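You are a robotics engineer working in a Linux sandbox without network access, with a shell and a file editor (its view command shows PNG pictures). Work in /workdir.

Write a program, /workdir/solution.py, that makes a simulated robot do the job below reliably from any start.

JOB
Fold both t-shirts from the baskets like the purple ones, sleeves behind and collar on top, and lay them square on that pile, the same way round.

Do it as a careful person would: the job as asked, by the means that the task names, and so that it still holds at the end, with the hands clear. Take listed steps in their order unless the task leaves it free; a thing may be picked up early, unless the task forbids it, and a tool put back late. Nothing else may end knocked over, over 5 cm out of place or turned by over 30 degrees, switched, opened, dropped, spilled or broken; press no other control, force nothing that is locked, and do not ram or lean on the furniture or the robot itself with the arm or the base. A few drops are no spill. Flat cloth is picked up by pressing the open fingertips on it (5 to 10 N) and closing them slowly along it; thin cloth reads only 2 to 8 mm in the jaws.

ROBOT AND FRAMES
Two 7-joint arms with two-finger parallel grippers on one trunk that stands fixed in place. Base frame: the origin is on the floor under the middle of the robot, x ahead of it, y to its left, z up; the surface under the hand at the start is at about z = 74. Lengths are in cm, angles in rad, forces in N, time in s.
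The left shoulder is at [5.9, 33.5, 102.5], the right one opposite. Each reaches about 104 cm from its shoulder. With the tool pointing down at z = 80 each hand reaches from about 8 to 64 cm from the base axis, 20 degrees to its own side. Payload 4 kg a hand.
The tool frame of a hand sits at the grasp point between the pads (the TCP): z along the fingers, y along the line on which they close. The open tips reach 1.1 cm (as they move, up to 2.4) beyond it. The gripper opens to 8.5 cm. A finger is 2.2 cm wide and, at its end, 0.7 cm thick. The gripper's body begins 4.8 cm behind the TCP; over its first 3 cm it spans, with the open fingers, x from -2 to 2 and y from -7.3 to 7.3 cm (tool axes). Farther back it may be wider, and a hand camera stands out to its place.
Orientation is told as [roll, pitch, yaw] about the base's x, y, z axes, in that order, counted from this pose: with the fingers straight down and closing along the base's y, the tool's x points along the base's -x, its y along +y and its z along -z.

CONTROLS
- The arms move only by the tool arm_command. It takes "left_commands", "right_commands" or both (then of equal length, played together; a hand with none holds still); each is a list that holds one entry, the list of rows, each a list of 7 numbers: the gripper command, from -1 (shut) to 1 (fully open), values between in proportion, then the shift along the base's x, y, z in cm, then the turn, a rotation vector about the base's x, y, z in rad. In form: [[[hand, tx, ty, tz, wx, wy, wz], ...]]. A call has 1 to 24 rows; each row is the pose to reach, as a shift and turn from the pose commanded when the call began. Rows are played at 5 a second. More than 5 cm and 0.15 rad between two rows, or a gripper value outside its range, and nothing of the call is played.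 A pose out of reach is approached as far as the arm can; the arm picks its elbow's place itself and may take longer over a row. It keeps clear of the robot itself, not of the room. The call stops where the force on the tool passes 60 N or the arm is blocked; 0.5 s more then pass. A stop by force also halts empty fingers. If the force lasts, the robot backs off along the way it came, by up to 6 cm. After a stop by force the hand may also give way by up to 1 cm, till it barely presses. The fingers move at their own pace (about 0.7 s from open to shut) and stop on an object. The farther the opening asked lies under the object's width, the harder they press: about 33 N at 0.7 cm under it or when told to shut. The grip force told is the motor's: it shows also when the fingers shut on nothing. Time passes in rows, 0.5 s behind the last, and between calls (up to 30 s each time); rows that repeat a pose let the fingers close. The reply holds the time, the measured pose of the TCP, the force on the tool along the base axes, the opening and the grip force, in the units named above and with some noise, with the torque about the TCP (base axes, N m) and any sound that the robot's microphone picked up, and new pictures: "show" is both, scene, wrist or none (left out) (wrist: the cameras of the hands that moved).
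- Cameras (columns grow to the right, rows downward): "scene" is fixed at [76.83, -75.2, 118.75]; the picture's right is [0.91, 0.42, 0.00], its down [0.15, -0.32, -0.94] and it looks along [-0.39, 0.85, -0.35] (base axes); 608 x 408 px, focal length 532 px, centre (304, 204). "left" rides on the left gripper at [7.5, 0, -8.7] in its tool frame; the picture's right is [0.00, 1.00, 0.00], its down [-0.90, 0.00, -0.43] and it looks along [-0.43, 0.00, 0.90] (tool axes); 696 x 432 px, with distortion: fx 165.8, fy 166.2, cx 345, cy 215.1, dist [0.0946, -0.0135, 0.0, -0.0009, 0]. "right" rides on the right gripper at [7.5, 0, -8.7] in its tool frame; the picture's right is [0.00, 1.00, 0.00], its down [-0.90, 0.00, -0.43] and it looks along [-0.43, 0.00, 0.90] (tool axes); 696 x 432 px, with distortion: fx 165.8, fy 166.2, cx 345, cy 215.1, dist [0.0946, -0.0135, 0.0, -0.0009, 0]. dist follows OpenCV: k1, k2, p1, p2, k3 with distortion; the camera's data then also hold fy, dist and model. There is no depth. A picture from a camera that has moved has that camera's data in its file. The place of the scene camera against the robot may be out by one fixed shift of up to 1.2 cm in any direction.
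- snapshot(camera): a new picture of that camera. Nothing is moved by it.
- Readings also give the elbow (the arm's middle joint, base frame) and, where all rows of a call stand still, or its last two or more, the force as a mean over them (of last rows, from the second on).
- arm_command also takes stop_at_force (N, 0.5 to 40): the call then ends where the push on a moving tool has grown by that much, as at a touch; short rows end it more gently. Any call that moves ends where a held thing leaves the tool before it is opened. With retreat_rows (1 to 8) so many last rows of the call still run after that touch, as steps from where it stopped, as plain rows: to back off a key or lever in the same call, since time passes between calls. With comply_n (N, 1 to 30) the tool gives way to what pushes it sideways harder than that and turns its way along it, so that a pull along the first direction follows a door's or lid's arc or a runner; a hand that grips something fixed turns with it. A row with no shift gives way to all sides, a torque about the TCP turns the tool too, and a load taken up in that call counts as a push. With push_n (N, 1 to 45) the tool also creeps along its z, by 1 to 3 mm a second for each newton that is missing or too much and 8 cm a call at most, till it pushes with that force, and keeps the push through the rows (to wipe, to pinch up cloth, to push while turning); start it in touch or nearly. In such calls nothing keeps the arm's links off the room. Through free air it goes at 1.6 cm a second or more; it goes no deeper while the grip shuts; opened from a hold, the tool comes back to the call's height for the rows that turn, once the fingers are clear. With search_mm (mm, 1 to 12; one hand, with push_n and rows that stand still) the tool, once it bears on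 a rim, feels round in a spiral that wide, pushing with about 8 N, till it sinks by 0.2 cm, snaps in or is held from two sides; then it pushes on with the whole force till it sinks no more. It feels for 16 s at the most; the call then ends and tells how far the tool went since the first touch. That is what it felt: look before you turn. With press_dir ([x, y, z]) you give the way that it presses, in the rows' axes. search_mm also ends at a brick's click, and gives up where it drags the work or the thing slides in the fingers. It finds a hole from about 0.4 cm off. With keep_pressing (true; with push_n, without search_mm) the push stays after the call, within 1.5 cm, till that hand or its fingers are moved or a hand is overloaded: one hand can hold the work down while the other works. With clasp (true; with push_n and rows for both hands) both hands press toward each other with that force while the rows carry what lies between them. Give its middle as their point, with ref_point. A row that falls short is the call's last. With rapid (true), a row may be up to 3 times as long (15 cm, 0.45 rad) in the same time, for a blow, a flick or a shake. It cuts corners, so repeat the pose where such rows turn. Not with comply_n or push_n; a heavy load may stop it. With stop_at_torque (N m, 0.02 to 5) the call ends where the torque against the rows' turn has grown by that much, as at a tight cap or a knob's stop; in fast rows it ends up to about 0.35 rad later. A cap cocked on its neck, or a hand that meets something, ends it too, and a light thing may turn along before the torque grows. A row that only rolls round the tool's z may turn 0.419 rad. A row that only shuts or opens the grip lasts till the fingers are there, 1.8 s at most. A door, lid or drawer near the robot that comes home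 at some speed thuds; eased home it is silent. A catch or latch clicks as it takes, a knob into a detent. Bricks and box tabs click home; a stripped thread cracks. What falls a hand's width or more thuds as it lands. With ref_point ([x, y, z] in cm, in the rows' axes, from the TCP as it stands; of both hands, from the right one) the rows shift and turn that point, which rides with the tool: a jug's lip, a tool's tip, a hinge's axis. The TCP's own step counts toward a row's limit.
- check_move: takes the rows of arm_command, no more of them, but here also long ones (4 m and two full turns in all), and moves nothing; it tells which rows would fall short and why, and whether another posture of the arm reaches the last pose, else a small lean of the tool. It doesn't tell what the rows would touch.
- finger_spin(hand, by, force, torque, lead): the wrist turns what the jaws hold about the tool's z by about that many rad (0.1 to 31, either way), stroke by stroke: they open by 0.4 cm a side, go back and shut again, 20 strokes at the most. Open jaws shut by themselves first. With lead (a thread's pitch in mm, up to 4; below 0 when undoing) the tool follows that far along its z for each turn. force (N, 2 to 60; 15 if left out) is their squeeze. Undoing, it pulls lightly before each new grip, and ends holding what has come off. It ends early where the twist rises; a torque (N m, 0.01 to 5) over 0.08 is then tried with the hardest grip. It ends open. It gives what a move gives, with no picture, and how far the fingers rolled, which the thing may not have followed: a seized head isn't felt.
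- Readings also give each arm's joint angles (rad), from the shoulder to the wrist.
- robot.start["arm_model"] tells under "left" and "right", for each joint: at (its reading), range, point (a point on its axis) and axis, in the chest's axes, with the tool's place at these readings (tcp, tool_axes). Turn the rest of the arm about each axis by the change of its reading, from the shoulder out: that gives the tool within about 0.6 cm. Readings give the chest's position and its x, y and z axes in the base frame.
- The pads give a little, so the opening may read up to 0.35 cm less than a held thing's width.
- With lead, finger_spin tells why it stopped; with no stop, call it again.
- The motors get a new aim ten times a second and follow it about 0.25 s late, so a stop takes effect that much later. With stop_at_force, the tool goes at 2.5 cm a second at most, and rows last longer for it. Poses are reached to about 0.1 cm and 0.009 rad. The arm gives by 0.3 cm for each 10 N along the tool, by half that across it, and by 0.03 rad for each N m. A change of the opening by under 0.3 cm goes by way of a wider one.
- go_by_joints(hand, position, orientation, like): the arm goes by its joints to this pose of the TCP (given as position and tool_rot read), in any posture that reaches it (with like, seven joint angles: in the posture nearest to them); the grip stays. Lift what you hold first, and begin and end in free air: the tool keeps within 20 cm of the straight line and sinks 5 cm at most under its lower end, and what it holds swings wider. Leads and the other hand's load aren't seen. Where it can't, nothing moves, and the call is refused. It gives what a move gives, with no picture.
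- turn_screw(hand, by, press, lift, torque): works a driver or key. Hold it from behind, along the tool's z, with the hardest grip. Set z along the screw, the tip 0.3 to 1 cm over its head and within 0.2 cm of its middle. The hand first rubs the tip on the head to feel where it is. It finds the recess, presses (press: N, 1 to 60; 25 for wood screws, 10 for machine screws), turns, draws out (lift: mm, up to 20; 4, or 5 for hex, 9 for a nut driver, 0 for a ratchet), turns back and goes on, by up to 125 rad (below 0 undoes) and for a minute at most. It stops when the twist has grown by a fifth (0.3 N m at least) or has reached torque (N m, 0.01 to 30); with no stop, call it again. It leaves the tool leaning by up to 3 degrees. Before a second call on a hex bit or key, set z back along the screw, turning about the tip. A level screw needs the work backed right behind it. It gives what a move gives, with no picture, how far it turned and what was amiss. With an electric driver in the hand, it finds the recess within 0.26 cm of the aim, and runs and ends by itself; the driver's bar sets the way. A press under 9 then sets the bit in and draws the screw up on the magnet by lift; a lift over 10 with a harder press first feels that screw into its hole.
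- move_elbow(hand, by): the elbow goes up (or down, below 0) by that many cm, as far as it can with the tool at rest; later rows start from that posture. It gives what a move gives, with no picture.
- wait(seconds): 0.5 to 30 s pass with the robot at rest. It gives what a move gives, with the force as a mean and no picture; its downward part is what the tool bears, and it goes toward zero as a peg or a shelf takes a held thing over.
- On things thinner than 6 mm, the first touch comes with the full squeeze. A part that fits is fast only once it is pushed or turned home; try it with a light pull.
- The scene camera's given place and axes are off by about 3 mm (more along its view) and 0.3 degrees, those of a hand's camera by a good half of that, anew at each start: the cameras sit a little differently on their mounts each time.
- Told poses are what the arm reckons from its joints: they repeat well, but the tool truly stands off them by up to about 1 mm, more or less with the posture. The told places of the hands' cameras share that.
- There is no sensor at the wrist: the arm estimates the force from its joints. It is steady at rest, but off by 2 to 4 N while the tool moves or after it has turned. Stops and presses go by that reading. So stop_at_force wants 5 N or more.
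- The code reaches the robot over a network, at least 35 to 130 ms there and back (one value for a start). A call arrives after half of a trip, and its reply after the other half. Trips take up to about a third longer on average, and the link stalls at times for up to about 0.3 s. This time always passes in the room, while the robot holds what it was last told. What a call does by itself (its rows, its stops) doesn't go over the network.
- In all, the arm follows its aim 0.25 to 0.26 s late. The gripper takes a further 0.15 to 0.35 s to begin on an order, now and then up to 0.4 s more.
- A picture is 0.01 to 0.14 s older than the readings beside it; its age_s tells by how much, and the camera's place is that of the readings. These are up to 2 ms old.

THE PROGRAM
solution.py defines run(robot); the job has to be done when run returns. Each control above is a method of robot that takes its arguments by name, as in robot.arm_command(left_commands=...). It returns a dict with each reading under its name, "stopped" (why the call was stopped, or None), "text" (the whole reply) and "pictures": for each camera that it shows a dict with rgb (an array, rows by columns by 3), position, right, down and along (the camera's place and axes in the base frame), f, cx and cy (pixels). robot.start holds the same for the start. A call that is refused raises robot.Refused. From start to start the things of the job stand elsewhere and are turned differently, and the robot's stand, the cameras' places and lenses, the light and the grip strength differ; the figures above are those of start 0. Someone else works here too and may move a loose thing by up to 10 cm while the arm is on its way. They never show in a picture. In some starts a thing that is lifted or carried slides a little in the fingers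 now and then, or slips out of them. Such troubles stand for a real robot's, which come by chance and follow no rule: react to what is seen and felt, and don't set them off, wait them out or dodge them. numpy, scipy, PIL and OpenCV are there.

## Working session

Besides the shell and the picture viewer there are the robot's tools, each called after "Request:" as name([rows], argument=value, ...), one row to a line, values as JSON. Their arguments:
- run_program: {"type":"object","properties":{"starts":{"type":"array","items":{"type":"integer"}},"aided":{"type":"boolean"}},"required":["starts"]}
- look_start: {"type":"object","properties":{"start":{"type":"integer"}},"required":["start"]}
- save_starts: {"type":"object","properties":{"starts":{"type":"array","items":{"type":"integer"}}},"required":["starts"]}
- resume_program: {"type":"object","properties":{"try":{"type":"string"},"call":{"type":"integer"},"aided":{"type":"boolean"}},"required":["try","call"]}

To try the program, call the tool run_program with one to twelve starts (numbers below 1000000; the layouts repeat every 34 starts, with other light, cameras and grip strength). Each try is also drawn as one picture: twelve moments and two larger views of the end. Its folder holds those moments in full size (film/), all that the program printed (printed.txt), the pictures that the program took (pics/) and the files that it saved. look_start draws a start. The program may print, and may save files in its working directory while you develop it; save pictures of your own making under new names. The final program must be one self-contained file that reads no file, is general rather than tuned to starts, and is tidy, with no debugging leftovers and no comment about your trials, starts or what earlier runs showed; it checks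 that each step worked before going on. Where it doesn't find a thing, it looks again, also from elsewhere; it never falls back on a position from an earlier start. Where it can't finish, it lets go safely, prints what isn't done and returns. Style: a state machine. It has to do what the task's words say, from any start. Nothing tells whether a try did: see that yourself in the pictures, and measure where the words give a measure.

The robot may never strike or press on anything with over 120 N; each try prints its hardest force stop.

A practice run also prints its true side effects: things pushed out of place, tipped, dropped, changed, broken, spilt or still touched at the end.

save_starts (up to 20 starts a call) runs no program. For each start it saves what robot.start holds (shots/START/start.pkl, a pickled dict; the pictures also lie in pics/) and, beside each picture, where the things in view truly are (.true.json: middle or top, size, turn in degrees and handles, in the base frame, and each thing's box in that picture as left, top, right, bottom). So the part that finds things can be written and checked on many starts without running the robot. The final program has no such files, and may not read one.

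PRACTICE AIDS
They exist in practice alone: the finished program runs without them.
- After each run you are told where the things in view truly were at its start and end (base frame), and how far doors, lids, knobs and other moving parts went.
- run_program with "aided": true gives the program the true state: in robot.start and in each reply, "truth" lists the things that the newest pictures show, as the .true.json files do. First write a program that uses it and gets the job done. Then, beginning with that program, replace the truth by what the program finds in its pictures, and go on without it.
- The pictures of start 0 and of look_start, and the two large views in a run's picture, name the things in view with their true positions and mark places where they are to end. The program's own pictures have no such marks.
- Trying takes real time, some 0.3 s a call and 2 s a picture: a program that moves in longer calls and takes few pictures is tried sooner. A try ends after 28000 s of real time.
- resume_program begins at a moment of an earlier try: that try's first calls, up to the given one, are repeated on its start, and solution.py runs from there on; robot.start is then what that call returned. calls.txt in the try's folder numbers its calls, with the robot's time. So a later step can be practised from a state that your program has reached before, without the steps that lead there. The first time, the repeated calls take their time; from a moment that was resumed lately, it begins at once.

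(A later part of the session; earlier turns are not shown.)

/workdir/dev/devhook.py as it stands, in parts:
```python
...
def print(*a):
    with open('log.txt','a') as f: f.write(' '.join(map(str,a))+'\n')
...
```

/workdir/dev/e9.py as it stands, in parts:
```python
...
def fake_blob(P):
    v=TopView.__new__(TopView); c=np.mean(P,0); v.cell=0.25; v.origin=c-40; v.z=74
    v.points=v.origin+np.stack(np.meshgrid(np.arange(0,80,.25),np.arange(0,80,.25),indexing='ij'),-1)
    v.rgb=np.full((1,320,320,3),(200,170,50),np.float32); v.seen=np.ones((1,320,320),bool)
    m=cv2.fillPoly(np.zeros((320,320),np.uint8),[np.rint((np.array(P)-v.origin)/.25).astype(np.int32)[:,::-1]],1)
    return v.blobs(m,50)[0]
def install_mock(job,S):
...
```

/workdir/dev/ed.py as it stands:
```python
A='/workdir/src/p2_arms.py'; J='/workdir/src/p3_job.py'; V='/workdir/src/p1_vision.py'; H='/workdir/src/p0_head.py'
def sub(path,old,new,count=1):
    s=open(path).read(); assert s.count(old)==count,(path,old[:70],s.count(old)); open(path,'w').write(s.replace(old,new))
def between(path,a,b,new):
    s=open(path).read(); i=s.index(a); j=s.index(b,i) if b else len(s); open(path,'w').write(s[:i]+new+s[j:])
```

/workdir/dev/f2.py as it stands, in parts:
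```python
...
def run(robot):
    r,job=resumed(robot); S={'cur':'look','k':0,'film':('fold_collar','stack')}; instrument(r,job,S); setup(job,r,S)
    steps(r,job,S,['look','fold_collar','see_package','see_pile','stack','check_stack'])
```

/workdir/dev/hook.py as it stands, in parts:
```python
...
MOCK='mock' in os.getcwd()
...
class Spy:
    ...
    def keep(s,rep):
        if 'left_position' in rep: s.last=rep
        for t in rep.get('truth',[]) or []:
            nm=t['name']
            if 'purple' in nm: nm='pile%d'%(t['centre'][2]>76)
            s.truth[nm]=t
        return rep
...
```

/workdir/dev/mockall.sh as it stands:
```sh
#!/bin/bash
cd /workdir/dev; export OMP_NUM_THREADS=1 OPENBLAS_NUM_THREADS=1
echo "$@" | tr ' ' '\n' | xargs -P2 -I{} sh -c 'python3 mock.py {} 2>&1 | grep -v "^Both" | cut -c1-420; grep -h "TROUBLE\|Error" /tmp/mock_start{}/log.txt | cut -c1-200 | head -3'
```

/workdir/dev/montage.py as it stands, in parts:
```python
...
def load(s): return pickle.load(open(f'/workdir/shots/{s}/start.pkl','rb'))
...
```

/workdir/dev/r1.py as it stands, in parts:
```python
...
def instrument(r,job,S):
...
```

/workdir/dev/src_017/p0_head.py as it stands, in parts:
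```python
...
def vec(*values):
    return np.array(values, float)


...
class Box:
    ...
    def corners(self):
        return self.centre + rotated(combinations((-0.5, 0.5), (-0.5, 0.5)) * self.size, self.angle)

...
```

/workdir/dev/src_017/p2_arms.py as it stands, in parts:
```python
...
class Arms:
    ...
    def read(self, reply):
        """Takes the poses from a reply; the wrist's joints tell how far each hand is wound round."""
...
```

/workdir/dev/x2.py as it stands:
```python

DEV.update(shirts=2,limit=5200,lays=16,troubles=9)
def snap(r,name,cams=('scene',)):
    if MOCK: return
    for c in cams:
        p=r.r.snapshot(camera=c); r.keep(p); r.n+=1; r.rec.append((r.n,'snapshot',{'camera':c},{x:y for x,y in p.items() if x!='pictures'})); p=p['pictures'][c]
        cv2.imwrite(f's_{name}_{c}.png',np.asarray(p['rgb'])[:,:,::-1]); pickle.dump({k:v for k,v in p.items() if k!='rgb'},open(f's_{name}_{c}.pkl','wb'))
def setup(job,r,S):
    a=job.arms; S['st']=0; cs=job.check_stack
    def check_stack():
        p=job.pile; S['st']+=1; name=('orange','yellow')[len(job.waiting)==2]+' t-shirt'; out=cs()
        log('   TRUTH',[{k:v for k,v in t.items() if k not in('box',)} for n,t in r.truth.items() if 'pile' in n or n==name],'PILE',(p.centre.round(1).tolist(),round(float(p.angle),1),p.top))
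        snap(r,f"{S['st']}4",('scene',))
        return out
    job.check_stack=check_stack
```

```bash
cd /workdir; cat >> dev/r1.py <<'EOF'
def mock_resumed(job,S):
    install_mock(job,S); o=vec(job.near,job.middle)
    def shirt_in(*a,**k):
        if S['cur']=='look': return fake_blob(o+np.array([(0,6),(1.5,9.3),(43,9.3),(43,-9.3),(1.5,-9.3),(0,-6)]))
        if S['cur']=='see_package': return fake_blob(job.package.corners()[[0,1,3,2]])
        return fake_blob(job.pile.corners()[[0,1,3,2]])
    job.shirt_in=shirt_in
EOF
python - <<'EOF'
import sys; sys.path.insert(0,'/workdir/dev')
from ed import *
sub('/workdir/dev/f2.py',"; instrument(r,job,S); setup(job,r,S)","\n    if MOCK: mock_resumed(job,S)\n    instrument(r,job,S); setup(job,r,S)")
EOF
dev/mk.sh e9.py x2.py model.py r1.py f2.py; dev/mockall.sh 4; cut -c1-250 /tmp/mock_start4/log.txt
```

```text
4 t 47 calls 17 j2 {} gbj 1 [] wall {}
start keys ['left_position', 'pictures', 'arm_model']
[look] #0 t=0.0 real=0 | [51.7, 32.6, 101.0] F[0.0, 0.0, 0.0] w8.53 | [45.2, -8.4, 106.5] F[0.0, 0.0, 0.0] w8.53
   -> None
[fold_collar] #5 t=8.1 real=0 | [43.0, 6.6, 111.2] F[0, 0, 0] w8.5 | [43.1, -15.3, 111.2] F[0, 0, 0] w8.5
   strip Box(centre=array([51.58333333, -4.37080575]), angle=np.float64(-1.6621784051544655e-28), size=(np.float64(43.00000000000001), np.float64(18.5)), top=74.0) -21.500000000000007 [-7.45  7.45] [-19.5 -19.5] [40. 40.]
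   grips {'left': [32, 3, 74, 0, -3, 90, 4], 'right': [32, -12, 74, 0, 0, -90, 4]} end {'left': [72, 3, 76, 1, -10, 91, 0], 'right': [72, -12, 76, -2, 6, -90, 0]}
   -> None
[see_package] #11 t=20.4 real=2 | [71.9, 3.5, 86.1] F[0, 0, 0] w3.5 | [72.2, -12.1, 86.1] F[0, 0, 0] w3.5
   -> None
[see_pile] #14 t=23.6 real=3 | [57.0, 6.6, 103.2] F[0, 0, 0] w8.5 | [57.0, -15.4, 103.2] F[0, 0, 0] w8.5
   -> None
[stack] #17 t=25.9 real=3 | [43.3, 39.7, 106.3] F[0, 0, 0] w8.5 | [42.4, 9.5, 105.9] F[0, 0, 0] w8.5
   stance 14.02964352991566 {'left': array([-5,  0, 15]), 'right': array([45,  0, 50])}
   grips {'left': [73, 3, 75, 0, -12, 90, 6], 'right': [73, -12, 75, 0, 45, -90, 6]} end {'left': [79, 42, 80, 15, 5, 91, 0], 'right': [79, 27, 80, 38, 50, -68, 0]}
   -> check_stack
[check_stack] #24 t=43.9 real=4 | [78.4, 41.5, 90.0] F[0, 0, 0] w3.5 | [77.7, 25.6, 88.8] F[0, 0, 0] w3.5
   TRUTH [{'name': 'yellow t-shirt', 'centre': [39.0, 36.3, 77.0], 'corners': [[30.0, 46.3, 75.1], [34.7, 25.7, 75.2], [49.8, 31.8, 74.9], [46.0, 43.6, 77.5]], 'top_z': 81.7, 'own_corners': [[37.3, 37.2, 74.5], [40.2, 31.1, 74.5], [42.0, 27.3, 74.9],
   -> next_shirt
[end] #27 t=46.8 real=4 | [63.4, 42.2, 107.5] F[0, 0, 0] w8.5 | [55.5, 16.8, 106.5] F[0, 0, 0] w8.5
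```

Request:
resume_program(try="017_start480", call=89, aided=true)

```text
start 480: the program ran to its end; ended at 255 s after 49 calls; force stops 0; side effects: none; picture: runs/018_start480/film.png
truly, at the start (base frame, cm): yellow t-shirt middle [39.0, 36.3, 77.0], its own corners (two of the hem, then the upper outer ends) [[37.3, 37.2, 74.5], [40.2, 31.1, 74.5], [42.0, 27.3, 74.9], [33.1, 44.2, 74.5]], the middle of its top edge [38.0, 24.8, 74.5], 24% lying open; orange t-shirt middle [50.0, -33.0, 77.0], its own corners (two of the hem, then the upper outer ends) [[51.6, -34.2, 74.5], [49.4, -27.7, 74.5], [48.1, -23.7, 74.9], [55.0, -41.5, 74.5]], the middle of its top edge [52.3, -21.8, 74.5], 23% lying open; folded purple t-shirt middle [69.5, 34.6, 77.1], turned -89.0 degrees; folded purple t-shirt middle [70.5, 35.0, 75.0], turned -91.0 degrees; cream basket middle [39.6, 34.6, 76.0], turned -95.0 degrees; grey basket middle [49.6, -31.3, 76.0], turned -102.0 degrees
truly, at the end (base frame, cm): yellow t-shirt middle [68.4, 37.3, 80.1], its own corners (two of the hem, then the upper outer ends) [[74.2, 38.8, 78.3], [65.1, 39.9, 78.3], [65.8, 34.1, 78.3], [70.7, 40.7, 80.9]], the middle of its top edge [82.0, 33.9, 77.7], 28% lying open; orange t-shirt middle [40.7, -43.7, 77.0], its own corners (two of the hem, then the upper outer ends) [[42.4, -44.5, 74.5], [39.0, -38.7, 74.5], [36.8, -35.0, 74.9], [47.3, -51.0, 74.5]], the middle of its top edge [40.6, -32.2, 74.5], 24% lying open; folded purple t-shirt middle [69.5, 34.6, 77.1], turned -89.0 degrees; folded purple t-shirt middle [70.5, 35.0, 75.0], turned -91.0 degrees; cream basket middle [39.6, 34.6, 76.0], turned -95.0 degrees
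truly, parts that move: pink kit box inner wall turns from 90 (shut) to 0 (open) degrees: 0 at the start, 0 to 0 on the way, 0 at the end; pink kit box wall top turns from 90 (shut) to 0 (open) degrees: -0 at the start, -0 to -0 on the way, -0 at the end; pink kit box front wall turns from 90 (shut) to 0 (open) degrees: -0 at the start, -0 to -0 on the way, -0 at the end; pink kit box right front ear turns from 90 (shut) to 0 (open) degrees: -0 at the start, -0 to -0 on the way, -0 at the end; pink kit box left front ear turns from 90 (shut) to 0 (open) degrees: -0 at the start, -0 to -0 on the way, -0 at the end
```

```bash
cd /workdir; cut -c1-330 runs/018_start480/log.txt | grep -v TRUTH; cat > dev/v24.py <<'EOF'
import cv2,glob,sys,pickle,numpy as np
# scene film cropped about the hands, then the top views
d=glob.glob(f'/workdir/runs/{sys.argv[1]}_start*')[0]; ims=[]; C=np.array(eval(sys.argv[2])) ; R=float(sys.argv[3])
for f in sorted(glob.glob(d+'/s_f*_scene.png'))+sorted(glob.glob(d+'/s_?4_scene.png')):
    p=pickle.load(open(f[:-3]+'pkl','rb')); rr=C-p['position']; z=rr@p['along']; u=p['cx']+p['f']*(rr@p['right'])/z; v=p['cy']+p['f']*(rr@p['down'])/z; r=int(p['f']*R/z)
    im=cv2.resize(cv2.getRectSubPix(cv2.imread(f),(2*r,2*r),(float(u),float(v))),(300,300),interpolation=cv2.INTER_CUBIC); cv2.putText(im,f.split('/s_')[1][:3],(2,12),0,0.4,(0,0,255),1); ims.append(im)
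for f in sorted(glob.glob(d+'/o_*.png')):
    im=cv2.resize(cv2.imread(f),(300,300),interpolation=cv2.INTER_CUBIC); cv2.putText(im,f.split('/o_')[1][:-4],(2,12),0,0.4,(0,0,255),1); ims.append(im)
while len(ims)%6: ims.append(ims[0]*0)
cv2.imwrite('/workdir/view/a.jpg',np.vstack([np.hstack(ims[i:i+6]) for i in range(0,len(ims),6)]),[cv2.IMWRITE_JPEG_QUALITY,88])
EOF
python dev/v24.py 018 "(58,5,88)" 30
```

```text
start keys ['left_position', 'pictures', 'arm_model']
[look] #0 t=195.1 real=1449 | [43.0, 7.0, 111.2] F[-0.7, 0.1, -1.8] w8.47 | [42.9, -15.1, 111.2] F[-0.3, 0.1, 1.1] w8.52
   seen 1 c[52.8 -4.3] area 765 rect [42.8 17.8] a-0.6 c[53.1 -4.2] over 0.9 print False | top 77.8 open 0.51 neck [31.9, -5.1, 74.2] own [[73.6, -2.3, 75.9], [73.8, -6.9, 75.8], [44.2, -7.4, 76.9], [41.5, -0.7, 75.7]]
   -> None
[fold_collar] #3 t=196.2 real=1457 | [43.0, 6.6, 111.2] F[-0.2, 0.8, -0.3] w8.47 | [43.1, -15.3, 111.3] F[-0.3, -0.7, -0.1] w8.52
   strip Box(centre=array([53.1196922, -4.2457494]), angle=np.float64(-0.6082742102491439), size=(np.float64(42.798017790215596), np.float64(17.756961869886364)), top=74.0) -22.05076688834493 [-7.51159609  7.14799165] [-20.04548697 -19.44150182] [40.43921595 39.23124566]
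   grips {'left': [34, 3, 74, 0, -3, 89, 4], 'right': [33, -12, 74, 0, 0, -91, 4]} end {'left': [73, 3, 76, 1, -10, 90, 0], 'right': [73, -12, 76, -2, 6, -91, 0]}
     film 1 [0.17, 0.43] [[72.4, -2.4, 75.8], [72.6, -7.1, 75.8], [45.8, -7.6, 76.4], [43.0, -1.4, 77.4]]
     film 2 [0.17, 0.43] [[72.4, -2.4, 75.8], [72.6, -6.7, 75.8], [60.8, -7.4, 74.9], [61.5, 0.0, 75.2]]
     film 3 [0.17, 0.43] [[73.1, -2.3, 75.5], [73.7, -5.4, 75.7], [64.7, -7.2, 74.9], [65.9, -0.6, 75.1]]
     film 4 [3.48, 3.53] [[72.9, -2.3, 75.6], [73.1, -5.1, 75.9], [63.9, -6.3, 74.9], [65.6, -0.3, 75.1]]
     film 5 [3.48, 3.53] [[72.9, -2.3, 75.6], [73.2, -5.1, 75.8], [64.0, -6.4, 74.9], [65.7, -0.3, 75.1]]
     film 6 [3.48, 3.53] [[72.9, -2.3, 75.6], [73.3, -5.1, 75.7], [64.0, -6.4, 74.9], [65.7, -0.3, 75.1]]
   -> None
[see_package] #19 t=215.3 real=1690 | [72.9, 3.1, 86.3] F[-0.1, -1.6, 0.1] w3.48 | [73.4, -12.2, 86.4] F[-0.5, -0.4, -0.1] w3.53
   seen 2 c[64.3 -4.5] area 354 rect [19.5 17.8] a-2.6 c[64.  -4.3] over 1.6 print True | top 79.3 open 0.23 neck [70.9, -6.2, 77.1] own [[72.9, -2.3, 75.6], [73.3, -5.1, 75.7], [64.0, -6.4, 74.9], [65.7, -0.3, 75.1]]
   -> None
[see_pile] #22 t=218.8 real=1705 | [58.5, 6.6, 103.3] F[-0.4, 0.1, -0.5] w8.52 | [58.5, -15.4, 103.2] F[-0.3, -0.4, 0.6] w8.47
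   -> None
[stack] #25 t=221.8 real=1712 | [43.2, 39.7, 106.3] F[0.1, -0.1, 0.2] w8.52 | [42.4, 9.5, 105.9] F[0.2, -1.6, -0.8] w8.47
   stance 13.580264260626336 {'left': array([-5,  0, 10]), 'right': array([35, 15, 50])}
   grips {'left': [72, 2, 75, 0, -9, 87, 6], 'right': [73, -11, 75, 2, 36, -93, 6]} end {'left': [77, 42, 80, 10, 5, 90, 0], 'right': [77, 28, 80, 43, 39, -73, 0]}
     film 7 [0.48, 0.36] [[68.4, -0.2, 90.1], [74.4, -4.1, 75.3], [71.4, -7.6, 79.5], [64.1, 1.1, 85.2]]
     film 8 [0.48, 0.36] [[66.0, 12.7, 97.7], [69.6, 13.1, 79.3], [68.9, 5.6, 86.4], [62.1, 14.4, 92.5]]
     film 9 [0.48, 0.36] [[61.2, 39.0, 97.6], [64.3, 40.3, 78.4], [63.8, 33.0, 86.6], [57.2, 41.0, 92.5]]
     film 10 [0.48, 0.36] [[70.2, 38.9, 83.6], [64.9, 39.9, 78.3], [61.6, 32.7, 78.2], [63.2, 41.1, 83.3]]
     film 11 [0.48, 0.36] [[74.4, 38.8, 78.3], [65.1, 39.9, 78.3], [65.8, 34.1, 78.3], [70.8, 40.6, 81.0]]
     film 12 [3.48, 3.55] [[74.2, 38.8, 78.3], [65.1, 39.9, 78.3], [65.8, 34.1, 78.3], [70.6, 40.7, 80.9]]
     film 13 [3.48, 3.55] [[74.2, 38.8, 78.3], [65.1, 39.9, 78.3], [65.8, 34.1, 78.3], [70.7, 40.7, 80.9]]
     film 14 [3.48, 3.55] [[74.2, 38.8, 78.3], [65.1, 39.9, 78.3], [65.8, 34.1, 78.3], [70.7, 40.7, 80.9]]
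   -> check_stack
[check_stack] #45 t=250.9 real=2129 | [76.9, 41.5, 90.0] F[-1.1, -0.6, -0.2] w3.48 | [75.9, 27.2, 89.0] F[0.6, -2.4, -1.1] w3.55
   seen 3 c[70.4 36.4] area 421 rect [23.3 19.1] a-14.1 c[69.8 36.3] over 2.4 print True | top 84.9 open 0.28 neck [82.0, 33.9, 77.7] own [[74.2, 38.8, 78.3], [65.1, 39.9, 78.3], [65.8, 34.1, 78.3], [70.7, 40.7, 80.9]]
   -> start_over
[end] #49 t=254.8 real=2139 | [63.6, 42.8, 107.5] F[-0.6, -0.5, 0.9] w8.52 | [55.6, 17.5, 106.5] F[0.3, -1.4, 0.1] w8.52
```

View /workdir/view/a.jpg

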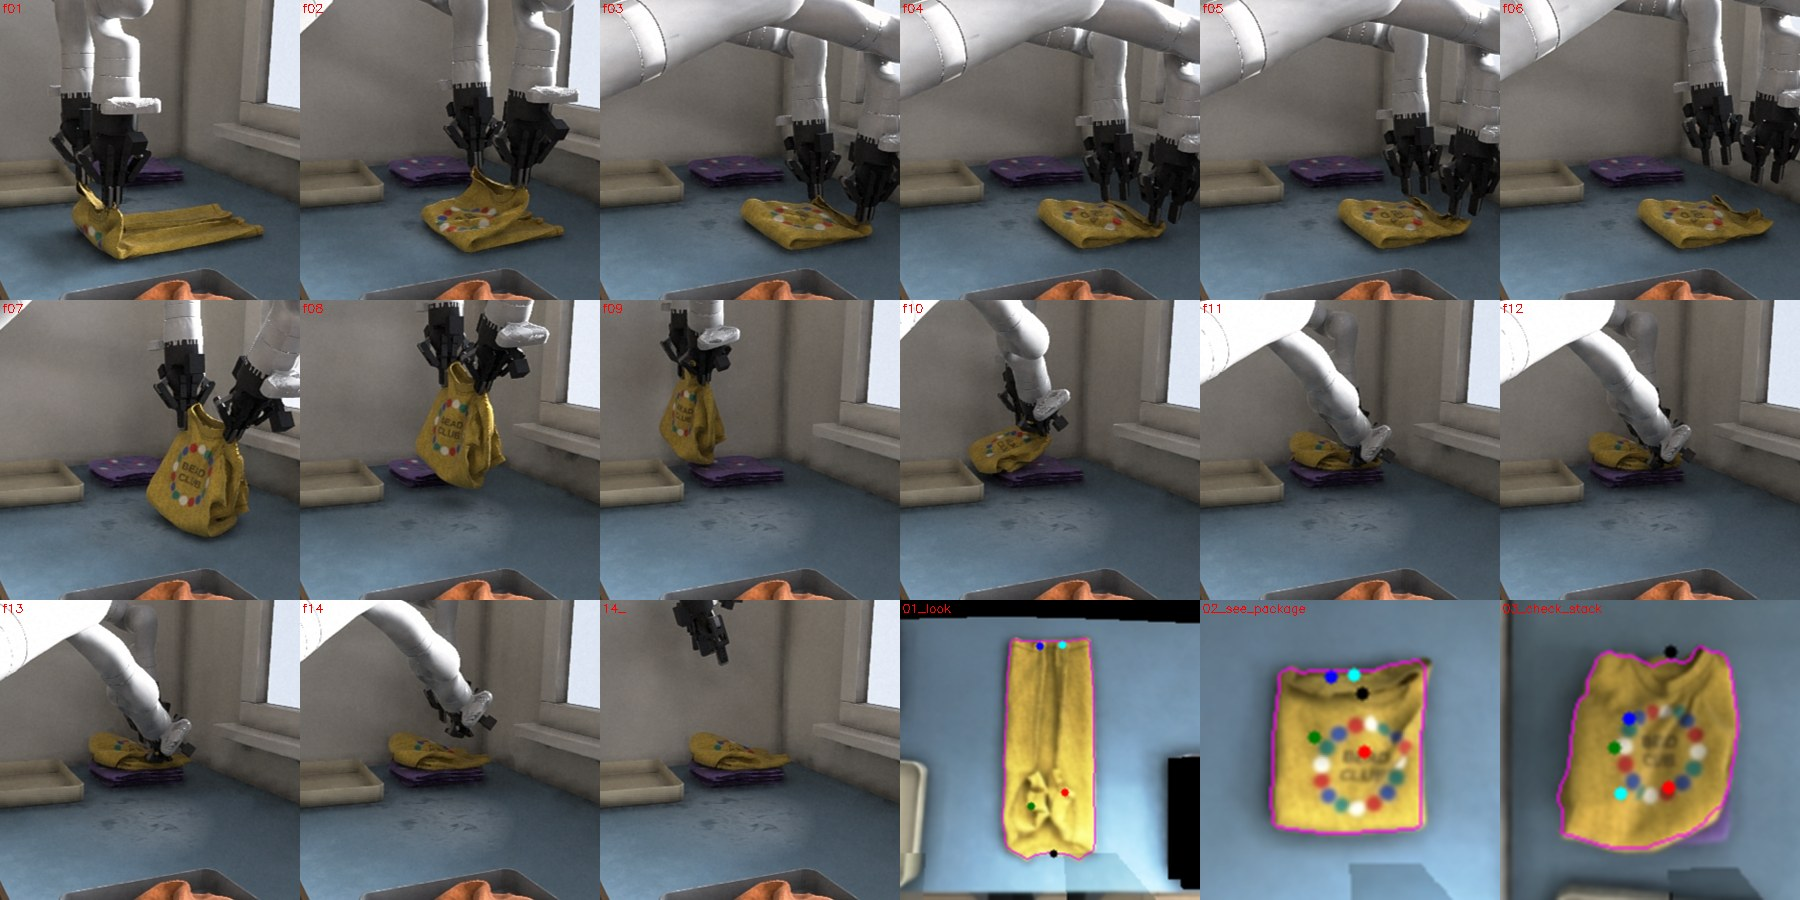

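```bash
cd /workdir; python - <<'EOF'
import cv2,numpy as np,pickle,glob
ims=[]
for f in ['runs/017_start480/o_06_lay_by_hem.png','runs/017_start480/o_14_lay_by_hem.png','runs/017_start488/o_04_lay_by_hem.png']:
    im=cv2.imread(f)
    if im is not None: ims.append(cv2.resize(im,(600,600),interpolation=cv2.INTER_CUBIC))
im=cv2.imread('runs/018_start480/s_f01_scene.png'); p=pickle.load(open('runs/018_start480/s_f01_scene.pkl','rb'))
rr=np.array((52,-4,78))-p['position']; z=rr@p['along']; u=p['cx']+p['f']*(rr@p['right'])/z; v=p['cy']+p['f']*(rr@p['down'])/z
ims=ims[:2]+[cv2.resize(cv2.getRectSubPix(im,(300,300),(float(u),float(v))),(600,600),interpolation=cv2.INTER_CUBIC)]
cv2.imwrite('view/a.jpg',np.hstack(ims))
for k in (6,14):
    o,c,s,out,t,b=pickle.load(open(f'runs/017_start480/b_{k:02d}.pkl','rb')); print(t)
EOF
```

```text
{'name': 'yellow t-shirt', 'centre': [51.3, -4.8, 74.5], 'corners': [[40.0, 15.4, 76.4], [37.8, -22.5, 74.3], [73.6, -20.1, 75.1], [74.1, 10.9, 74.2]], 'top_z': 77.8, 'own_corners': [[74.1, 10.9, 74.2], [73.6, -20.1, 75.1], [43.7, -21.7, 74.1], [41.1, 12.9, 74.5]], 'lies_open': 0.92, 'neck': [31.4, -4.8, 74.2]}
{'name': 'orange t-shirt', 'centre': [52.4, -2.9, 74.5], 'corners': [[37.8, 11.6, 75.0], [37.2, -20.6, 75.1], [74.6, -18.5, 75.2], [73.9, 12.5, 74.2]], 'top_z': 77.4, 'own_corners': [[73.9, 12.5, 74.2], [74.6, -18.5, 75.2], [43.5, -20.1, 74.1], [45.7, 15.2, 74.4]], 'lies_open': 0.9, 'neck': [32.6, -2.4, 74.2]}
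```

View /workdir/view/a.jpg

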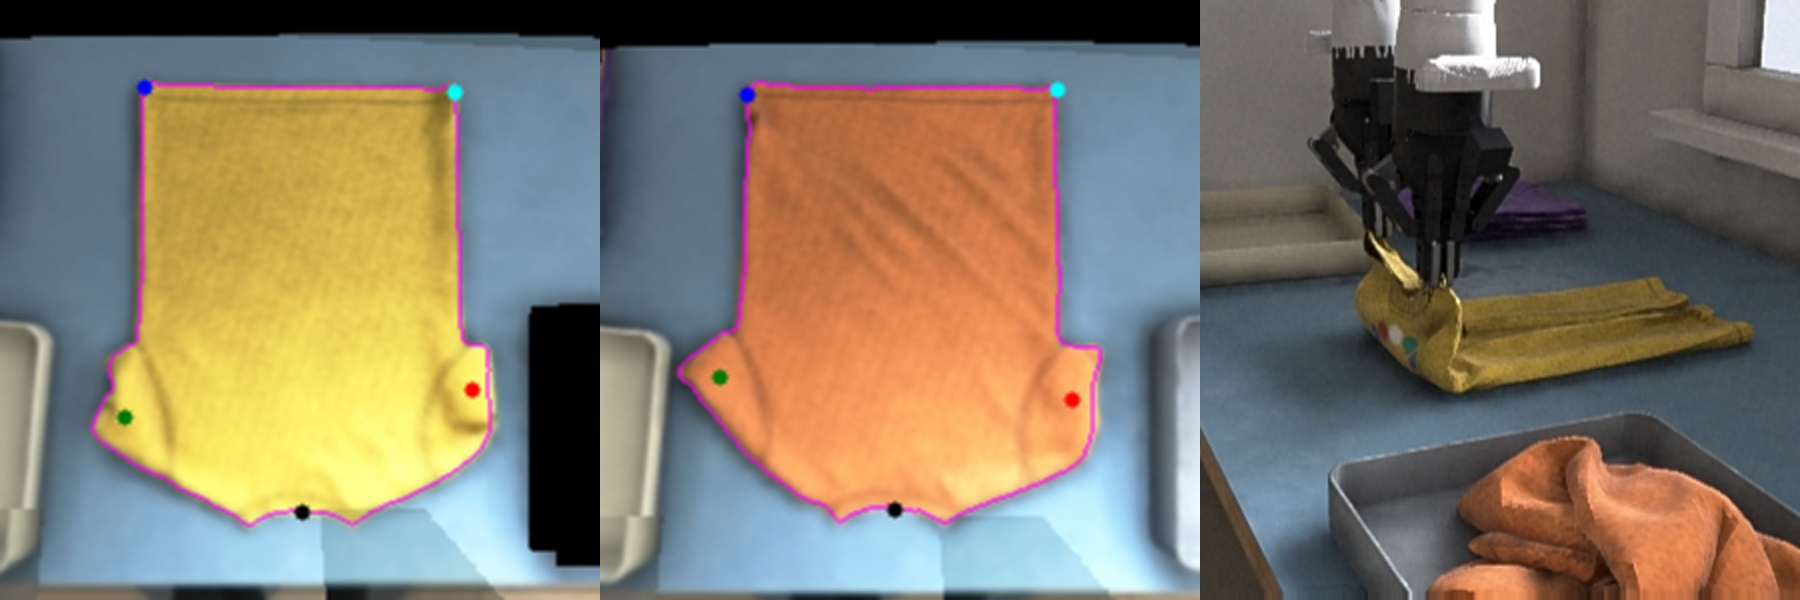

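```bash
mkdir -p /workdir/dev/cl; cd /workdir/dev/cl; cat > cl.py <<'EOF'
# my own rough cloth model (cm outside, m inside)
import mujoco, numpy as np, cv2, time
from scipy.spatial import Delaunay
OUT=np.array([(1.1,0),(0.9,3),(0,5.3),(5,14.5),(10.5,22.5),(17.5,19.5),(17.5,15.75),(43,15.75)])
def mesh(h=2.3,seed=0):
    poly=np.vstack([OUT,(OUT*(1,-1))[:0:-1]]); B=[]
    for a,b in zip(poly,np.roll(poly,-1,0)):
        n=max(1,round(np.linalg.norm(b-a)/h)); B+=[a+(b-a)*k/n for k in range(n)]
    pf=poly.astype(np.float32); rng=np.random.default_rng(seed)
    I=[(x,y+(i%2)*h/2) for i,x in enumerate(np.arange(43,0,-h*0.87)) for y in np.arange(-11*h,11*h,h)]
    I=[np.array(p)+rng.normal(0,0.12*h,2) for p in I if cv2.pointPolygonTest(pf,(float(p[0]),float(p[1])),True)>0.6*h]
    P=np.vstack([B,I]); T=Delaunay(P).simplices
    ar=lambda t:abs(np.linalg.det(P[t[1:]]-P[t[0]]))/2
    T=np.array([t for t in T if cv2.pointPolygonTest(pf,tuple(map(float,P[t].mean(0))),True)>0.1 and ar(t)>0.2])
    return P,T
class Sim:
    def __init__(s,h=2.3,young=3e3,rad=0.15,mu=0.6,seed=0,pile=(45,0,4.2),dt=0.003):
        s.P,s.T=mesh(h,seed); P=s.P; s.pile=pile; s.NM=48
        pts=' '.join(f'{x/100:.5f} {y/100:.5f} 0' for x,y in P); el=' '.join(map(str,s.T.ravel()))
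        moc=''.join(f'<body name="m{i}" mocap="true"/>' for i in range(s.NM)); eq=''.join(f'<connect body1="m{i}" body2="c_0" anchor="0 0 0" active="false" solref="0.008 1"/>' for i in range(s.NM))
        xml=f'''<mujoco><size memory="200M"/><option timestep="{dt}" solver="CG" tolerance="1e-6" iterations="40" integrator="implicitfast" jacobian="sparse"/>
        <worldbody><geom type="plane" size="2 2 .1" friction="{mu}"/><geom type="box" pos="{pile[0]/100} {pile[1]/100} {pile[2]/200}" size="0.1145 0.0945 {pile[2]/200}" friction="{mu}"/>{moc}
        <flexcomp name="c" type="direct" dim="2" radius="{rad/100}" mass="0.05" point="{pts}" element="{el}"><edge equality="true" solref="0.006 1" solimp="0.95 0.99 0.001"/>
        <elasticity young="{young}" poisson="0" thickness="0.004" elastic2d="bend"/><contact selfcollide="auto" internal="false" friction="{mu}" solref="0.008 1" solimp="0.95 0.99 0.001"/></flexcomp></worldbody><equality>{eq}</equality></mujoco>'''
        s.m=m=mujoco.MjModel.from_xml_string(xml); s.d=mujoco.MjData(m); m.dof_damping[:]=0.05/len(P)*3.0
        s.eq=[i for i in range(m.neq) if m.eq_type[i]==mujoco.mjtEq.mjEQ_CONNECT]; s.X0=np.column_stack([P,0*P[:,0]]); s.held={}; s.frames=[]
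    @property
    def X(s): return s.X0+s.d.qpos.reshape(-1,3)*100
    def place(s,X): s.d.qpos[:]=((X-s.X0)/100).ravel(); s.d.qvel[:]=0
    def run(s,t):
        mujoco.mj_step(s.m,s.d,int(t/s.m.opt.timestep))
    def near(s,p): return int(np.linalg.norm(s.P-p,axis=1).argmin())
    def grab(s,groups):
        s.d.eq_active[s.eq]=0; s.held=[]; k=0; X=s.X
        for ids,c in groups:
            slots=list(range(k,k+len(ids))); k+=len(ids); s.held.append((slots,X[ids]-c))
            for j,i in zip(slots,ids):
                e=s.eq[j]; s.m.eq_obj2id[e]=s.m.flex_vertbodyid[i]; s.m.eq_data[e,:6]=0; s.d.mocap_pos[j]=X[i]/100; s.d.eq_active[e]=1
        s.at=np.array([[*c,0,0] for _,c in groups],float)
    def release(s): s.d.eq_active[s.eq]=0
    def move(s,to,speed=15,axis=(0,1,0)):
        # to: per hand (x,y,z,angle about axis,squeeze)
        from scipy.spatial.transform import Rotation as R
        to=np.array(to,float); n=max(3,int(max(np.linalg.norm((to-s.at)[:,:3],axis=1).max()/speed,np.abs(to-s.at)[:,3].max()/200,np.abs(to-s.at)[:,4].max()*.4)/(3*s.m.opt.timestep))); fr=s.at
        for k in range(1,n+1):
            q=fr+(to-fr)*k/n
            for (slots,off),p in zip(s.held,q): s.d.mocap_pos[slots]=(p[:3]+R.from_rotvec(np.array(axis)*p[3],degrees=True).apply(off*(1,1,1-p[4])))/100
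            mujoco.mj_step(s.m,s.d,3)
        s.at=to
    def draw(s,view='top',c=None,S=9,W=300):
        X=s.X; c=(X.max(0)+X.min(0))/2 if c is None else c; Q=X-c
        u,v,w={'top':((0,-1,0),(-1,0,0),(0,0,1)),'bot':((0,1,0),(-1,0,0),(0,0,-1)),'side':((1,0,0),(0,0,-1),(0,-1,0)),'obl':((.8,.6,0),(.25,-.33,-.91),(.55,-.73,.41))}[view]
        A=Q@np.array([u,v,w],float).T; im=np.full((W,W,3),(150,130,100),np.uint8); T=s.T
        N=np.cross(A[T[:,1]]-A[T[:,0]],A[T[:,2]]-A[T[:,0]]); N/=np.linalg.norm(N,axis=1)[:,None]; sg=np.sign(np.cross(s.X0[T[:,1]]-s.X0[T[:,0]],s.X0[T[:,2]]-s.X0[T[:,0]])[:,2])
        for i in np.argsort(A[T,2].mean(1)):
            b=0.35+0.65*abs(N[i]@(0.3,-0.3,0.9)); col=(40,200,230) if N[i,2]*sg[i]>0 else (60,130,240)
            if s.P[T[i],0].mean()>23: col=(col[0]+90,col[1],col[2]-40)
            cv2.fillConvexPoly(im,np.rint((A[T[i],:2]*S+W/2)*4).astype(np.int32),[x*b for x in col],cv2.LINE_AA,2)
        return im
def bend(u,z,r):
    """u: distance past the crease start; returns (u', z') round a roll of radius r whose axis is at height r"""
    a=np.clip(u/r,0,np.pi); rr=r-z
    return np.where(u<0,u,rr*np.sin(a)-np.maximum(u-np.pi*r,0)),r-rr*np.cos(a)
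def strip(s,w12,w40,r=0.7):
    X=s.X0.copy()
    for side,rr in ((1,r),(-1,r+0.45)):
        d=np.array([28.5,side*(w40-w12)/2]); d/=np.linalg.norm(d); n=side*np.array([-d[1],d[0]]); o=np.array([12,side*(w12/2-rr*(np.pi/2-0.4))])
        u=(s.P-o)@n; k=u>0; u2,z=bend(u[k],0,rr); X[k,:2]+=(u2-u[k])[:,None]*n; X[k,2]=z
    X[:,2]+=0.2; s.place(X); s.run(0.8)
if __name__=='__main__':
    ims=[]
    for y in (1e3,3e3,1e4):
        s=Sim(young=y,pile=(90,0,4.2)); t=time.time(); strip(s,18.4,16.8); s.run(0.7); X=s.X; k=(s.P[:,0]>25)&(s.P[:,0]<35)
        print(y,len(X),'real',round(time.time()-t,1),'top',X[k,2].max().round(2),'w',np.ptp(X[k,1]).round(1),X[s.near((43,15.75))].round(1),X[s.near((43,-15.75))].round(1),s.d.ncon,np.abs(s.d.qvel).max()); ims+=[s.draw(S=6),s.draw('obl',S=6)]
    cv2.imwrite('/workdir/view/a.jpg',np.hstack(ims))
EOF
timeout 500 python cl.py
```

```text
1000.0 330 real 1.1 top 2.96 w 17.4 [41.1  2.2  0.2] [42.  -2.7  0.2] 100 0.20564228752097063
3000.0 330 real 0.9 top 3.08 w 16.8 [42.   1.9  0.1] [42.1 -2.   0.2] 100 0.16214688960380508
10000.0 330 real 0.9 top 3.25 w 15.5 [42.7  2.   0.1] [42.7 -1.7  0.1] 81 0.18234684342153326
```

```bash
cd /workdir/dev/cl; python - <<'EOF'
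s=open('cl.py').read()
a=s.index("        xml=f'''"); b=s.index("        s.m=m=")
new='''        bodies=''.join(f'<body name="c_{i}" pos="{x/100:.5f} {y/100:.5f} 0"><inertial pos="0 0 0" mass="{0.05/len(P)}" diaginertia="1e-9 1e-9 1e-9"/><joint type="slide" axis="1 0 0"/><joint type="slide" axis="0 1 0"/><joint type="slide" axis="0 0 1"/></body>' for i,(x,y) in enumerate(P))
        def flex(name,T,inner):
            ids,inv=np.unique(T,return_inverse=True)
            return f'<flex name="{name}" dim="2" radius="{rad/100}" body="{" ".join("c_%d"%i for i in ids)}" vertex="{"0 0 0 "*len(ids)}" element="{" ".join(map(str,inv.ravel()))}">{inner}</flex>'
        fx=flex('c',s.T,f'<elasticity young="{young}" poisson="0" thickness="0.004" elastic2d="bend"/><contact contype="0" conaffinity="0" selfcollide="none" internal="false"/>')
        cell=np.floor(P[s.T].mean(1)/(7.2,6.3)+(0,0.5)).astype(int); key=cell[:,0]*100+cell[:,1]
        for k in np.unique(key): fx+=flex(f'p{k}',s.T[key==k],f'<contact selfcollide="auto" internal="false" friction="{mu}" solref="0.008 1" solimp="0.95 0.99 0.001"/>')
        xml=f\'\'\'<mujoco><size memory="200M"/><option timestep="{dt}" solver="CG" tolerance="1e-6" iterations="40" integrator="implicitfast" jacobian="sparse"/>
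        <worldbody><geom type="plane" size="2 2 .1" friction="{mu}"/><geom type="box" pos="{pile[0]/100} {pile[1]/100} {pile[2]/200}" size="0.1145 0.0945 {pile[2]/200}" friction="{mu}"/>{moc}{bodies}
        </worldbody><deformable>{fx}</deformable><equality><flex flex="c" solref="0.006 1" solimp="0.95 0.99 0.001"/>{eq}</equality></mujoco>\'\'\'
'''
open('cl.py','w').write(s[:a]+new+s[b:])
EOF
timeout 500 python cl.py 2>&1 | sort | uniq -c | tail
```

```text
      3 WARNING: flex 'p401' is not rigid and has no equality constraints or passive forces
      3 WARNING: flex 'p402' is not rigid and has no equality constraints or passive forces
      3 WARNING: flex 'p498' is not rigid and has no equality constraints or passive forces
      3 WARNING: flex 'p499' is not rigid and has no equality constraints or passive forces
      3 WARNING: flex 'p500' is not rigid and has no equality constraints or passive forces
      3 WARNING: flex 'p501' is not rigid and has no equality constraints or passive forces
      3 WARNING: flex 'p502' is not rigid and has no equality constraints or passive forces
      3 WARNING: flex 'p97' is not rigid and has no equality constraints or passive forces
      3 WARNING: flex 'p98' is not rigid and has no equality constraints or passive forces
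      3 WARNING: flex 'p99' is not rigid and has no equality constraints or passive forces
```

```bash
cd /workdir/dev/cl; sed -i '2a import warnings; warnings.simplefilter("ignore"); mujoco.set_mju_user_warning(lambda m:None)' cl.py; timeout 500 python cl.py 2>&1 | grep -v WARN | grep .
```

```text
1000.0 330 real 1.9 top 3.3 w 17.6 [40.9  1.8  0.4] [42.  -2.7  0.4] 446 0.021766415179514283
3000.0 330 real 1.7 top 3.27 w 17.5 [41.3  1.7  0.4] [41.9 -2.2  0.4] 387 0.0059094775256626
10000.0 330 real 1.4 top 3.39 w 19.1 [42.5  3.2  0.5] [39.9 -1.   0.4] 350 0.020859459558034834
```

View /workdir/view/a.jpg

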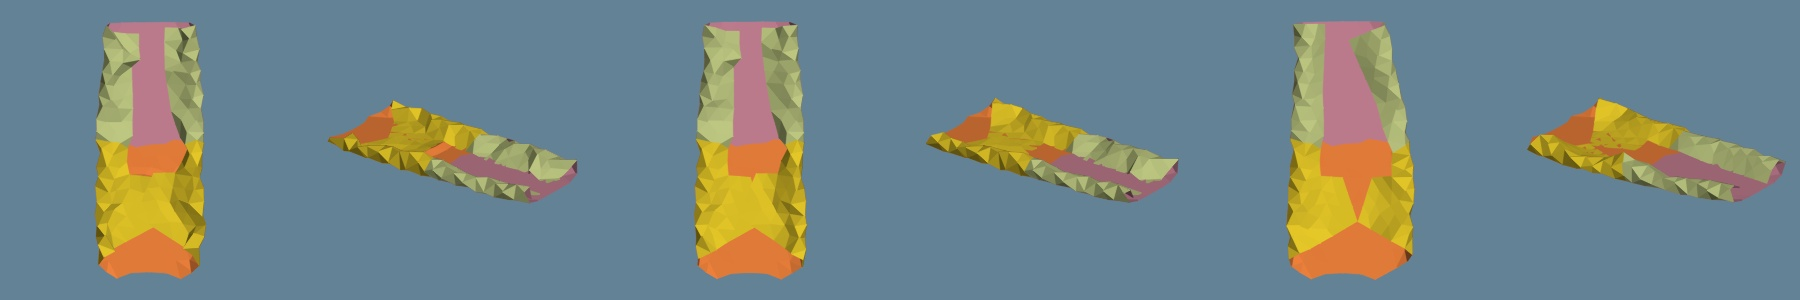

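```bash
cd /workdir/dev/cl; python - <<'EOF'
s=open('cl.py').read()
a=s.index("    I=[(x,y+"); b=s.index("    P=np.vstack([B,I])")
s=s[:a]+"""    hx,hy=25.5/round(25.5/h),31.5/round(31.5/h)
    I=[(x,y) for x in np.arange(43,0,-hx) for y in np.arange(-15.75-6*hy,25,hy)]
    I=[np.array(p)+rng.normal(0,0.02*h,2) for p in I if cv2.pointPolygonTest(pf,(float(p[0]),float(p[1])),True)>0.6*h]
"""+s[b:]
s=s.replace('dt=0.003):','dt=0.003,soft=0.02):').replace('<flex flex="c" solref="0.006 1" solimp="0.95 0.99 0.001"/>','<flex flex="c" solref="{soft} 1" solimp="0.9 0.9 0.001"/>')
s=s.replace("for y in (1e3,3e3,1e4):\n        s=Sim(young=y,","for y,h,so in ((1e3,1.9,0.01),(1e3,1.9,0.025),(300,1.9,0.025)):\n        s=Sim(young=y,h=h,soft=so,")
open('cl.py','w').write(s)
EOF
timeout 500 python cl.py 2>&1 | grep -v WARN | grep .
```

```text
1000.0 419 real 3.0 top 0.15 w 31.5 [43.  15.8  0.1] [ 43.  -15.8   0.1] 666 0.00013710612109236588
1000.0 419 real 4.6 top 0.15 w 31.6 [43.  15.8  0.1] [ 43.  -15.7   0.1] 666 0.00016495675417068972
300 419 real 4.4 top 0.15 w 31.5 [43.  15.8  0.1] [ 43.  -15.8   0.1] 666 0.0004148661014617807
```

View /workdir/view/a.jpg

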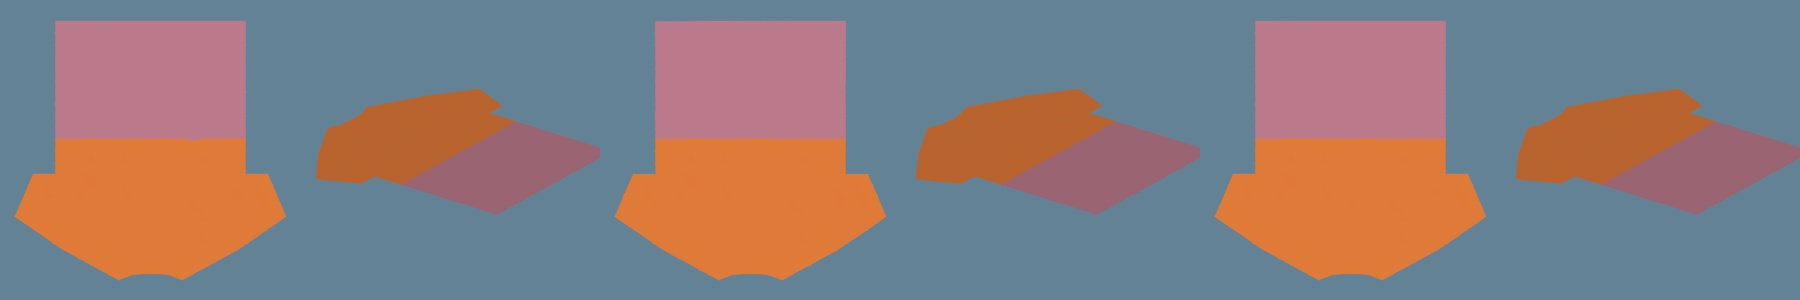

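```bash
cd /workdir/dev/cl; cat > t.py <<'EOF'
from cl import *
ims=[]
for y,h,so in ((300,1.9,0.015),(100,1.9,0.015),(30,1.9,0.015)):
    s=Sim(young=y,h=h,soft=so,pile=(90,0,4.2)); t=time.time(); strip(s,18.4,16.8); s.run(0.7); X=s.X; k=(s.P[:,0]>25)&(s.P[:,0]<35)
    print(y,len(X),'real',round(time.time()-t,1),'t',s.d.time,[w.number for w in s.d.warning],'top',X[k,2].max().round(2),'w',np.ptp(X[k,1]).round(1),X[s.near((43,15.75))].round(1),X[s.near((43,-15.75))].round(1),s.d.ncon,np.abs(s.d.qvel).max()); ims+=[s.draw(S=6),s.draw('obl',S=6)]
cv2.imwrite('/workdir/view/a.jpg',np.hstack(ims))
EOF
timeout 500 python t.py 2>&1 | grep -v WARN | grep .
```

```text
300 419 real 3.9 t 1.379999999999987 [0, 0, 0, 0, 0, 1, 0] top 0.15 w 31.5 [43.  15.8  0.1] [ 43.  -15.8   0.1] 666 6.78300684444396e-05
100 419 real 3.7 t 1.3919999999999866 [0, 0, 0, 0, 0, 1, 0] top 0.15 w 31.5 [43.  15.8  0.1] [ 43.  -15.8   0.1] 666 9.544371033345842e-05
30 419 real 4.0 t 1.3769999999999871 [0, 0, 0, 0, 0, 1, 0] top 0.15 w 31.5 [43.  15.8  0.1] [ 43.  -15.8   0.1] 666 6.468623875601155e-05
```

```bash
cd /workdir/dev/cl; cat > t.py <<'EOF'
from cl import *
ims=[]
for y,h,so,dt in ((300,1.9,0.008,0.002),(1000,1.9,0.008,0.002),(100,1.9,0.008,0.002)):
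    s=Sim(young=y,h=h,soft=so,pile=(90,0,4.2),dt=dt); t=time.time()
    E=s.P[s.T]-s.P[np.roll(s.T,1,1)]; L=np.linalg.norm(E,axis=2); ar=np.abs(E[:,0,0]*E[:,1,1]-E[:,0,1]*E[:,1,0]); print('min alt',(ar/L.max(1)).min(),len(np.unique(s.T)),len(s.P))
    strip(s,18.4,16.8); s.run(0.7); X=s.X; k=(s.P[:,0]>25)&(s.P[:,0]<35)
    print(y,len(X),'real',round(time.time()-t,1),'t',s.d.time,[w.number for w in s.d.warning],'top',X[k,2].max().round(2),'w',np.ptp(X[k,1]).round(1),X[s.near((43,15.75))].round(1),X[s.near((43,-15.75))].round(1),s.d.ncon,np.abs(s.d.qvel).max()); ims+=[s.draw(S=6),s.draw('obl',S=6)]
cv2.imwrite('/workdir/view/a.jpg',np.hstack(ims))
EOF
sed -i 's/integrator="implicitfast"/integrator="Euler"/' cl.py; timeout 500 python t.py 2>&1 | grep -v WARN | grep .
```

```text
min alt 1.1158852531641337 419 419
300 419 real 4.4 t 1.360000000000001 [0, 0, 0, 0, 0, 1, 0] top 0.15 w 31.5 [43.  15.8  0.1] [ 43.  -15.8   0.1] 666 5.335985185095238e-05
min alt 1.1158852531641337 419 419
1000 419 real 7.2 t 1.498000000000001 [0, 0, 0, 0, 0, 0, 0] top 1.89 w 16.8 [42.5  1.1  0.4] [42.6 -1.6  0.4] 1139 0.006759908775798685
min alt 1.1158852531641337 419 419
100 419 real 7.2 t 1.498000000000001 [0, 0, 0, 0, 0, 0, 0] top 1.91 w 16.7 [42.6  1.1  0.4] [42.4 -1.3  0.4] 1167 0.021250862818422207
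```

```bash
cd /workdir/dev/cl; python - <<'EOF'
s=open('cl.py').read()
s=s.replace("        mujoco.mj_step(s.m,s.d,int(t/s.m.opt.timestep))\n","""        for _ in range(int(t/s.m.opt.timestep/5)): s.step(5)
    def step(s,n):
        d=s.d; keep=[a.copy() for a in (d.qpos,d.qvel,d.mocap_pos,d.eq_active)]; t=d.time
        for k in range(20):
            mujoco.mj_step(s.m,d,n)
            if d.time>t+(n-0.5)*s.m.opt.timestep and not sum(w.number for w in d.warning) and np.abs(d.qvel).max()<4: return
            s.bad=getattr(s,'bad',0)+1; mujoco.mj_resetData(s.m,d); d.time=t
            d.qpos[:]=keep[0]+np.random.normal(0,2e-5*(k+1),len(keep[0])); d.qvel[:]=keep[1]*0.8; d.mocap_pos[:]=keep[2]; d.eq_active[:]=keep[3]
""").replace("            mujoco.mj_step(s.m,s.d,3)","            s.step(3)").replace("h=2.3,young=3e3","h=1.9,young=3e3").replace("dt=0.003,soft=0.02","dt=0.002,soft=0.008")
open('cl.py','w').write(s)
EOF
cat > g.py <<'EOF'
from cl import *
import sys
def cross(s,top=22.3,r=1.3):
    X=s.X; u=X[:,0]-(top-r); x,z=bend(u,X[:,2]*0.62,r); k=u>0; X[k,0]=x[k]+top-r; X[k,2]=z[k]+0.1; X[~k,2]=np.maximum(X[~k,2]*0.62,0.16); s.place(X); s.run(0.8)
def report(s,tag):
    X=s.X; o=[]
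    for a,b in ((2,8),(8,15),(19,26),(30,36),(38,44)):
        k=(s.P[:,0]>=a)&(s.P[:,0]<b); o.append('%.1f/%.1f'%(X[k,1].min(),X[k,1].max()))
    return f"{tag} x {X[:,0].min():.1f} {X[:,0].max():.1f} top {X[:,2].max():.1f} y "+' '.join(o)+' hem %.1f %.1f'%(X[s.near((43,15.75)),1],X[s.near((43,-15.75)),1])
def trial(w12=18.4,w40=16.8,inset=2.3,seed=0,young=3e3,mu=0.6,beyond=2.5,ims=None,apart=0,top=22.3,low=-3,**kw):
    s=Sim(young=young,seed=seed,mu=mu,pile=(40,0,4.2)); strip(s,w12,w40); pic=lambda *v:ims is not None and ims.extend(s.draw(x,S=8) for x in v)
    cross(s,top); out=[report(s,'pack')]; pic('top'); X=s.X; f=X[:,0].max(); k=X[:,0]>f-3; w=np.ptp(X[k,1]); c=X[k,1].min()+w/2; G=[]
    for side in (1,-1):
        p=np.array([f-1.0,c+side*(w/2-inset),1.2]); ids=np.flatnonzero((X[:,0]>f-2.2)&(np.abs(X[:,1]-p[1])<1.3)); G.append((ids,p))
    s.grab(G); y=w/2-inset; span=f
    go=lambda x,z,a,yy=None:s.move([(x,sd*(y+apart/2)+(c if yy is None else yy),z,a,0.6) for sd in (1,-1)],15)
    go(f-1,1.2,0); go(f-3,9,-50); go(f-8,19,-85); pic('obl'); go(f-6,span+7,-90,0); s.run(0.3); out.append(report(s,'hang')); pic('side','bot')
    go(40+span/2+beyond,4.2+span+3,-90,0); s.run(0.3); go(40+span/2+beyond,4.2+span+low,-95,0); go(40+beyond/2,4.2+span/2,-120,0); pic('side'); go(40+4.3-span/2,4.2+4.2,-160,0); go(40+1.0-span/2,4.2+2,-175,0)
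    s.release(); s.run(0.7); out.append(report(s,'laid')); pic('top'); return out,getattr(s,'bad',0)
if __name__=='__main__':
    ims=[]; t=time.time(); print(*trial(young=float(sys.argv[1]),ims=ims),time.time()-t); cv2.imwrite(f'/tmp/g{sys.argv[1]}.png',np.hstack(ims))
EOF
export OMP_NUM_THREADS=1; (timeout 500 python g.py 3e3 & timeout 500 python g.py 1e4; wait) 2>&1 | grep -v WARN | grep .; python -c "
import cv2,numpy as np; cv2.imwrite('/workdir/view/a.jpg',np.vstack([cv2.imread('/tmp/g%s.png'%k) for k in ('3e3','1e4')]))"
```

```text
[ WARN:0@0.009] global loadsave.cpp:275 findDecoder imread_('/tmp/g3e3.png'): can't open/read file: check file path/integrity
[ WARN:0@0.009] global loadsave.cpp:275 findDecoder imread_('/tmp/g1e4.png'): can't open/read file: check file path/integrity
Traceback (most recent call last):
  File "<string>", line 2, in <module>
    import cv2,numpy as np; cv2.imwrite('/workdir/view/a.jpg',np.vstack([cv2.imread('/tmp/g%s.png'%k) for k in ('3e3','1e4')]))
                            ~~~~~~~~~~~^^^^^^^^^^^^^^^^^^^^^^^^^^^^^^^^^^^^^^^^^^^^^^^^^^^^^^^^^^^^^^^^^^^^^^^^^^^^^^^^^^^^^^^^
cv2.error: OpenCV(4.12.0) :-1: error: (-5:Bad argument) in function 'imwrite'
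> Overload resolution failed:
>  - img data type = object is not supported
>  - Expected Ptr<cv::UMat> for argument 'img'
```

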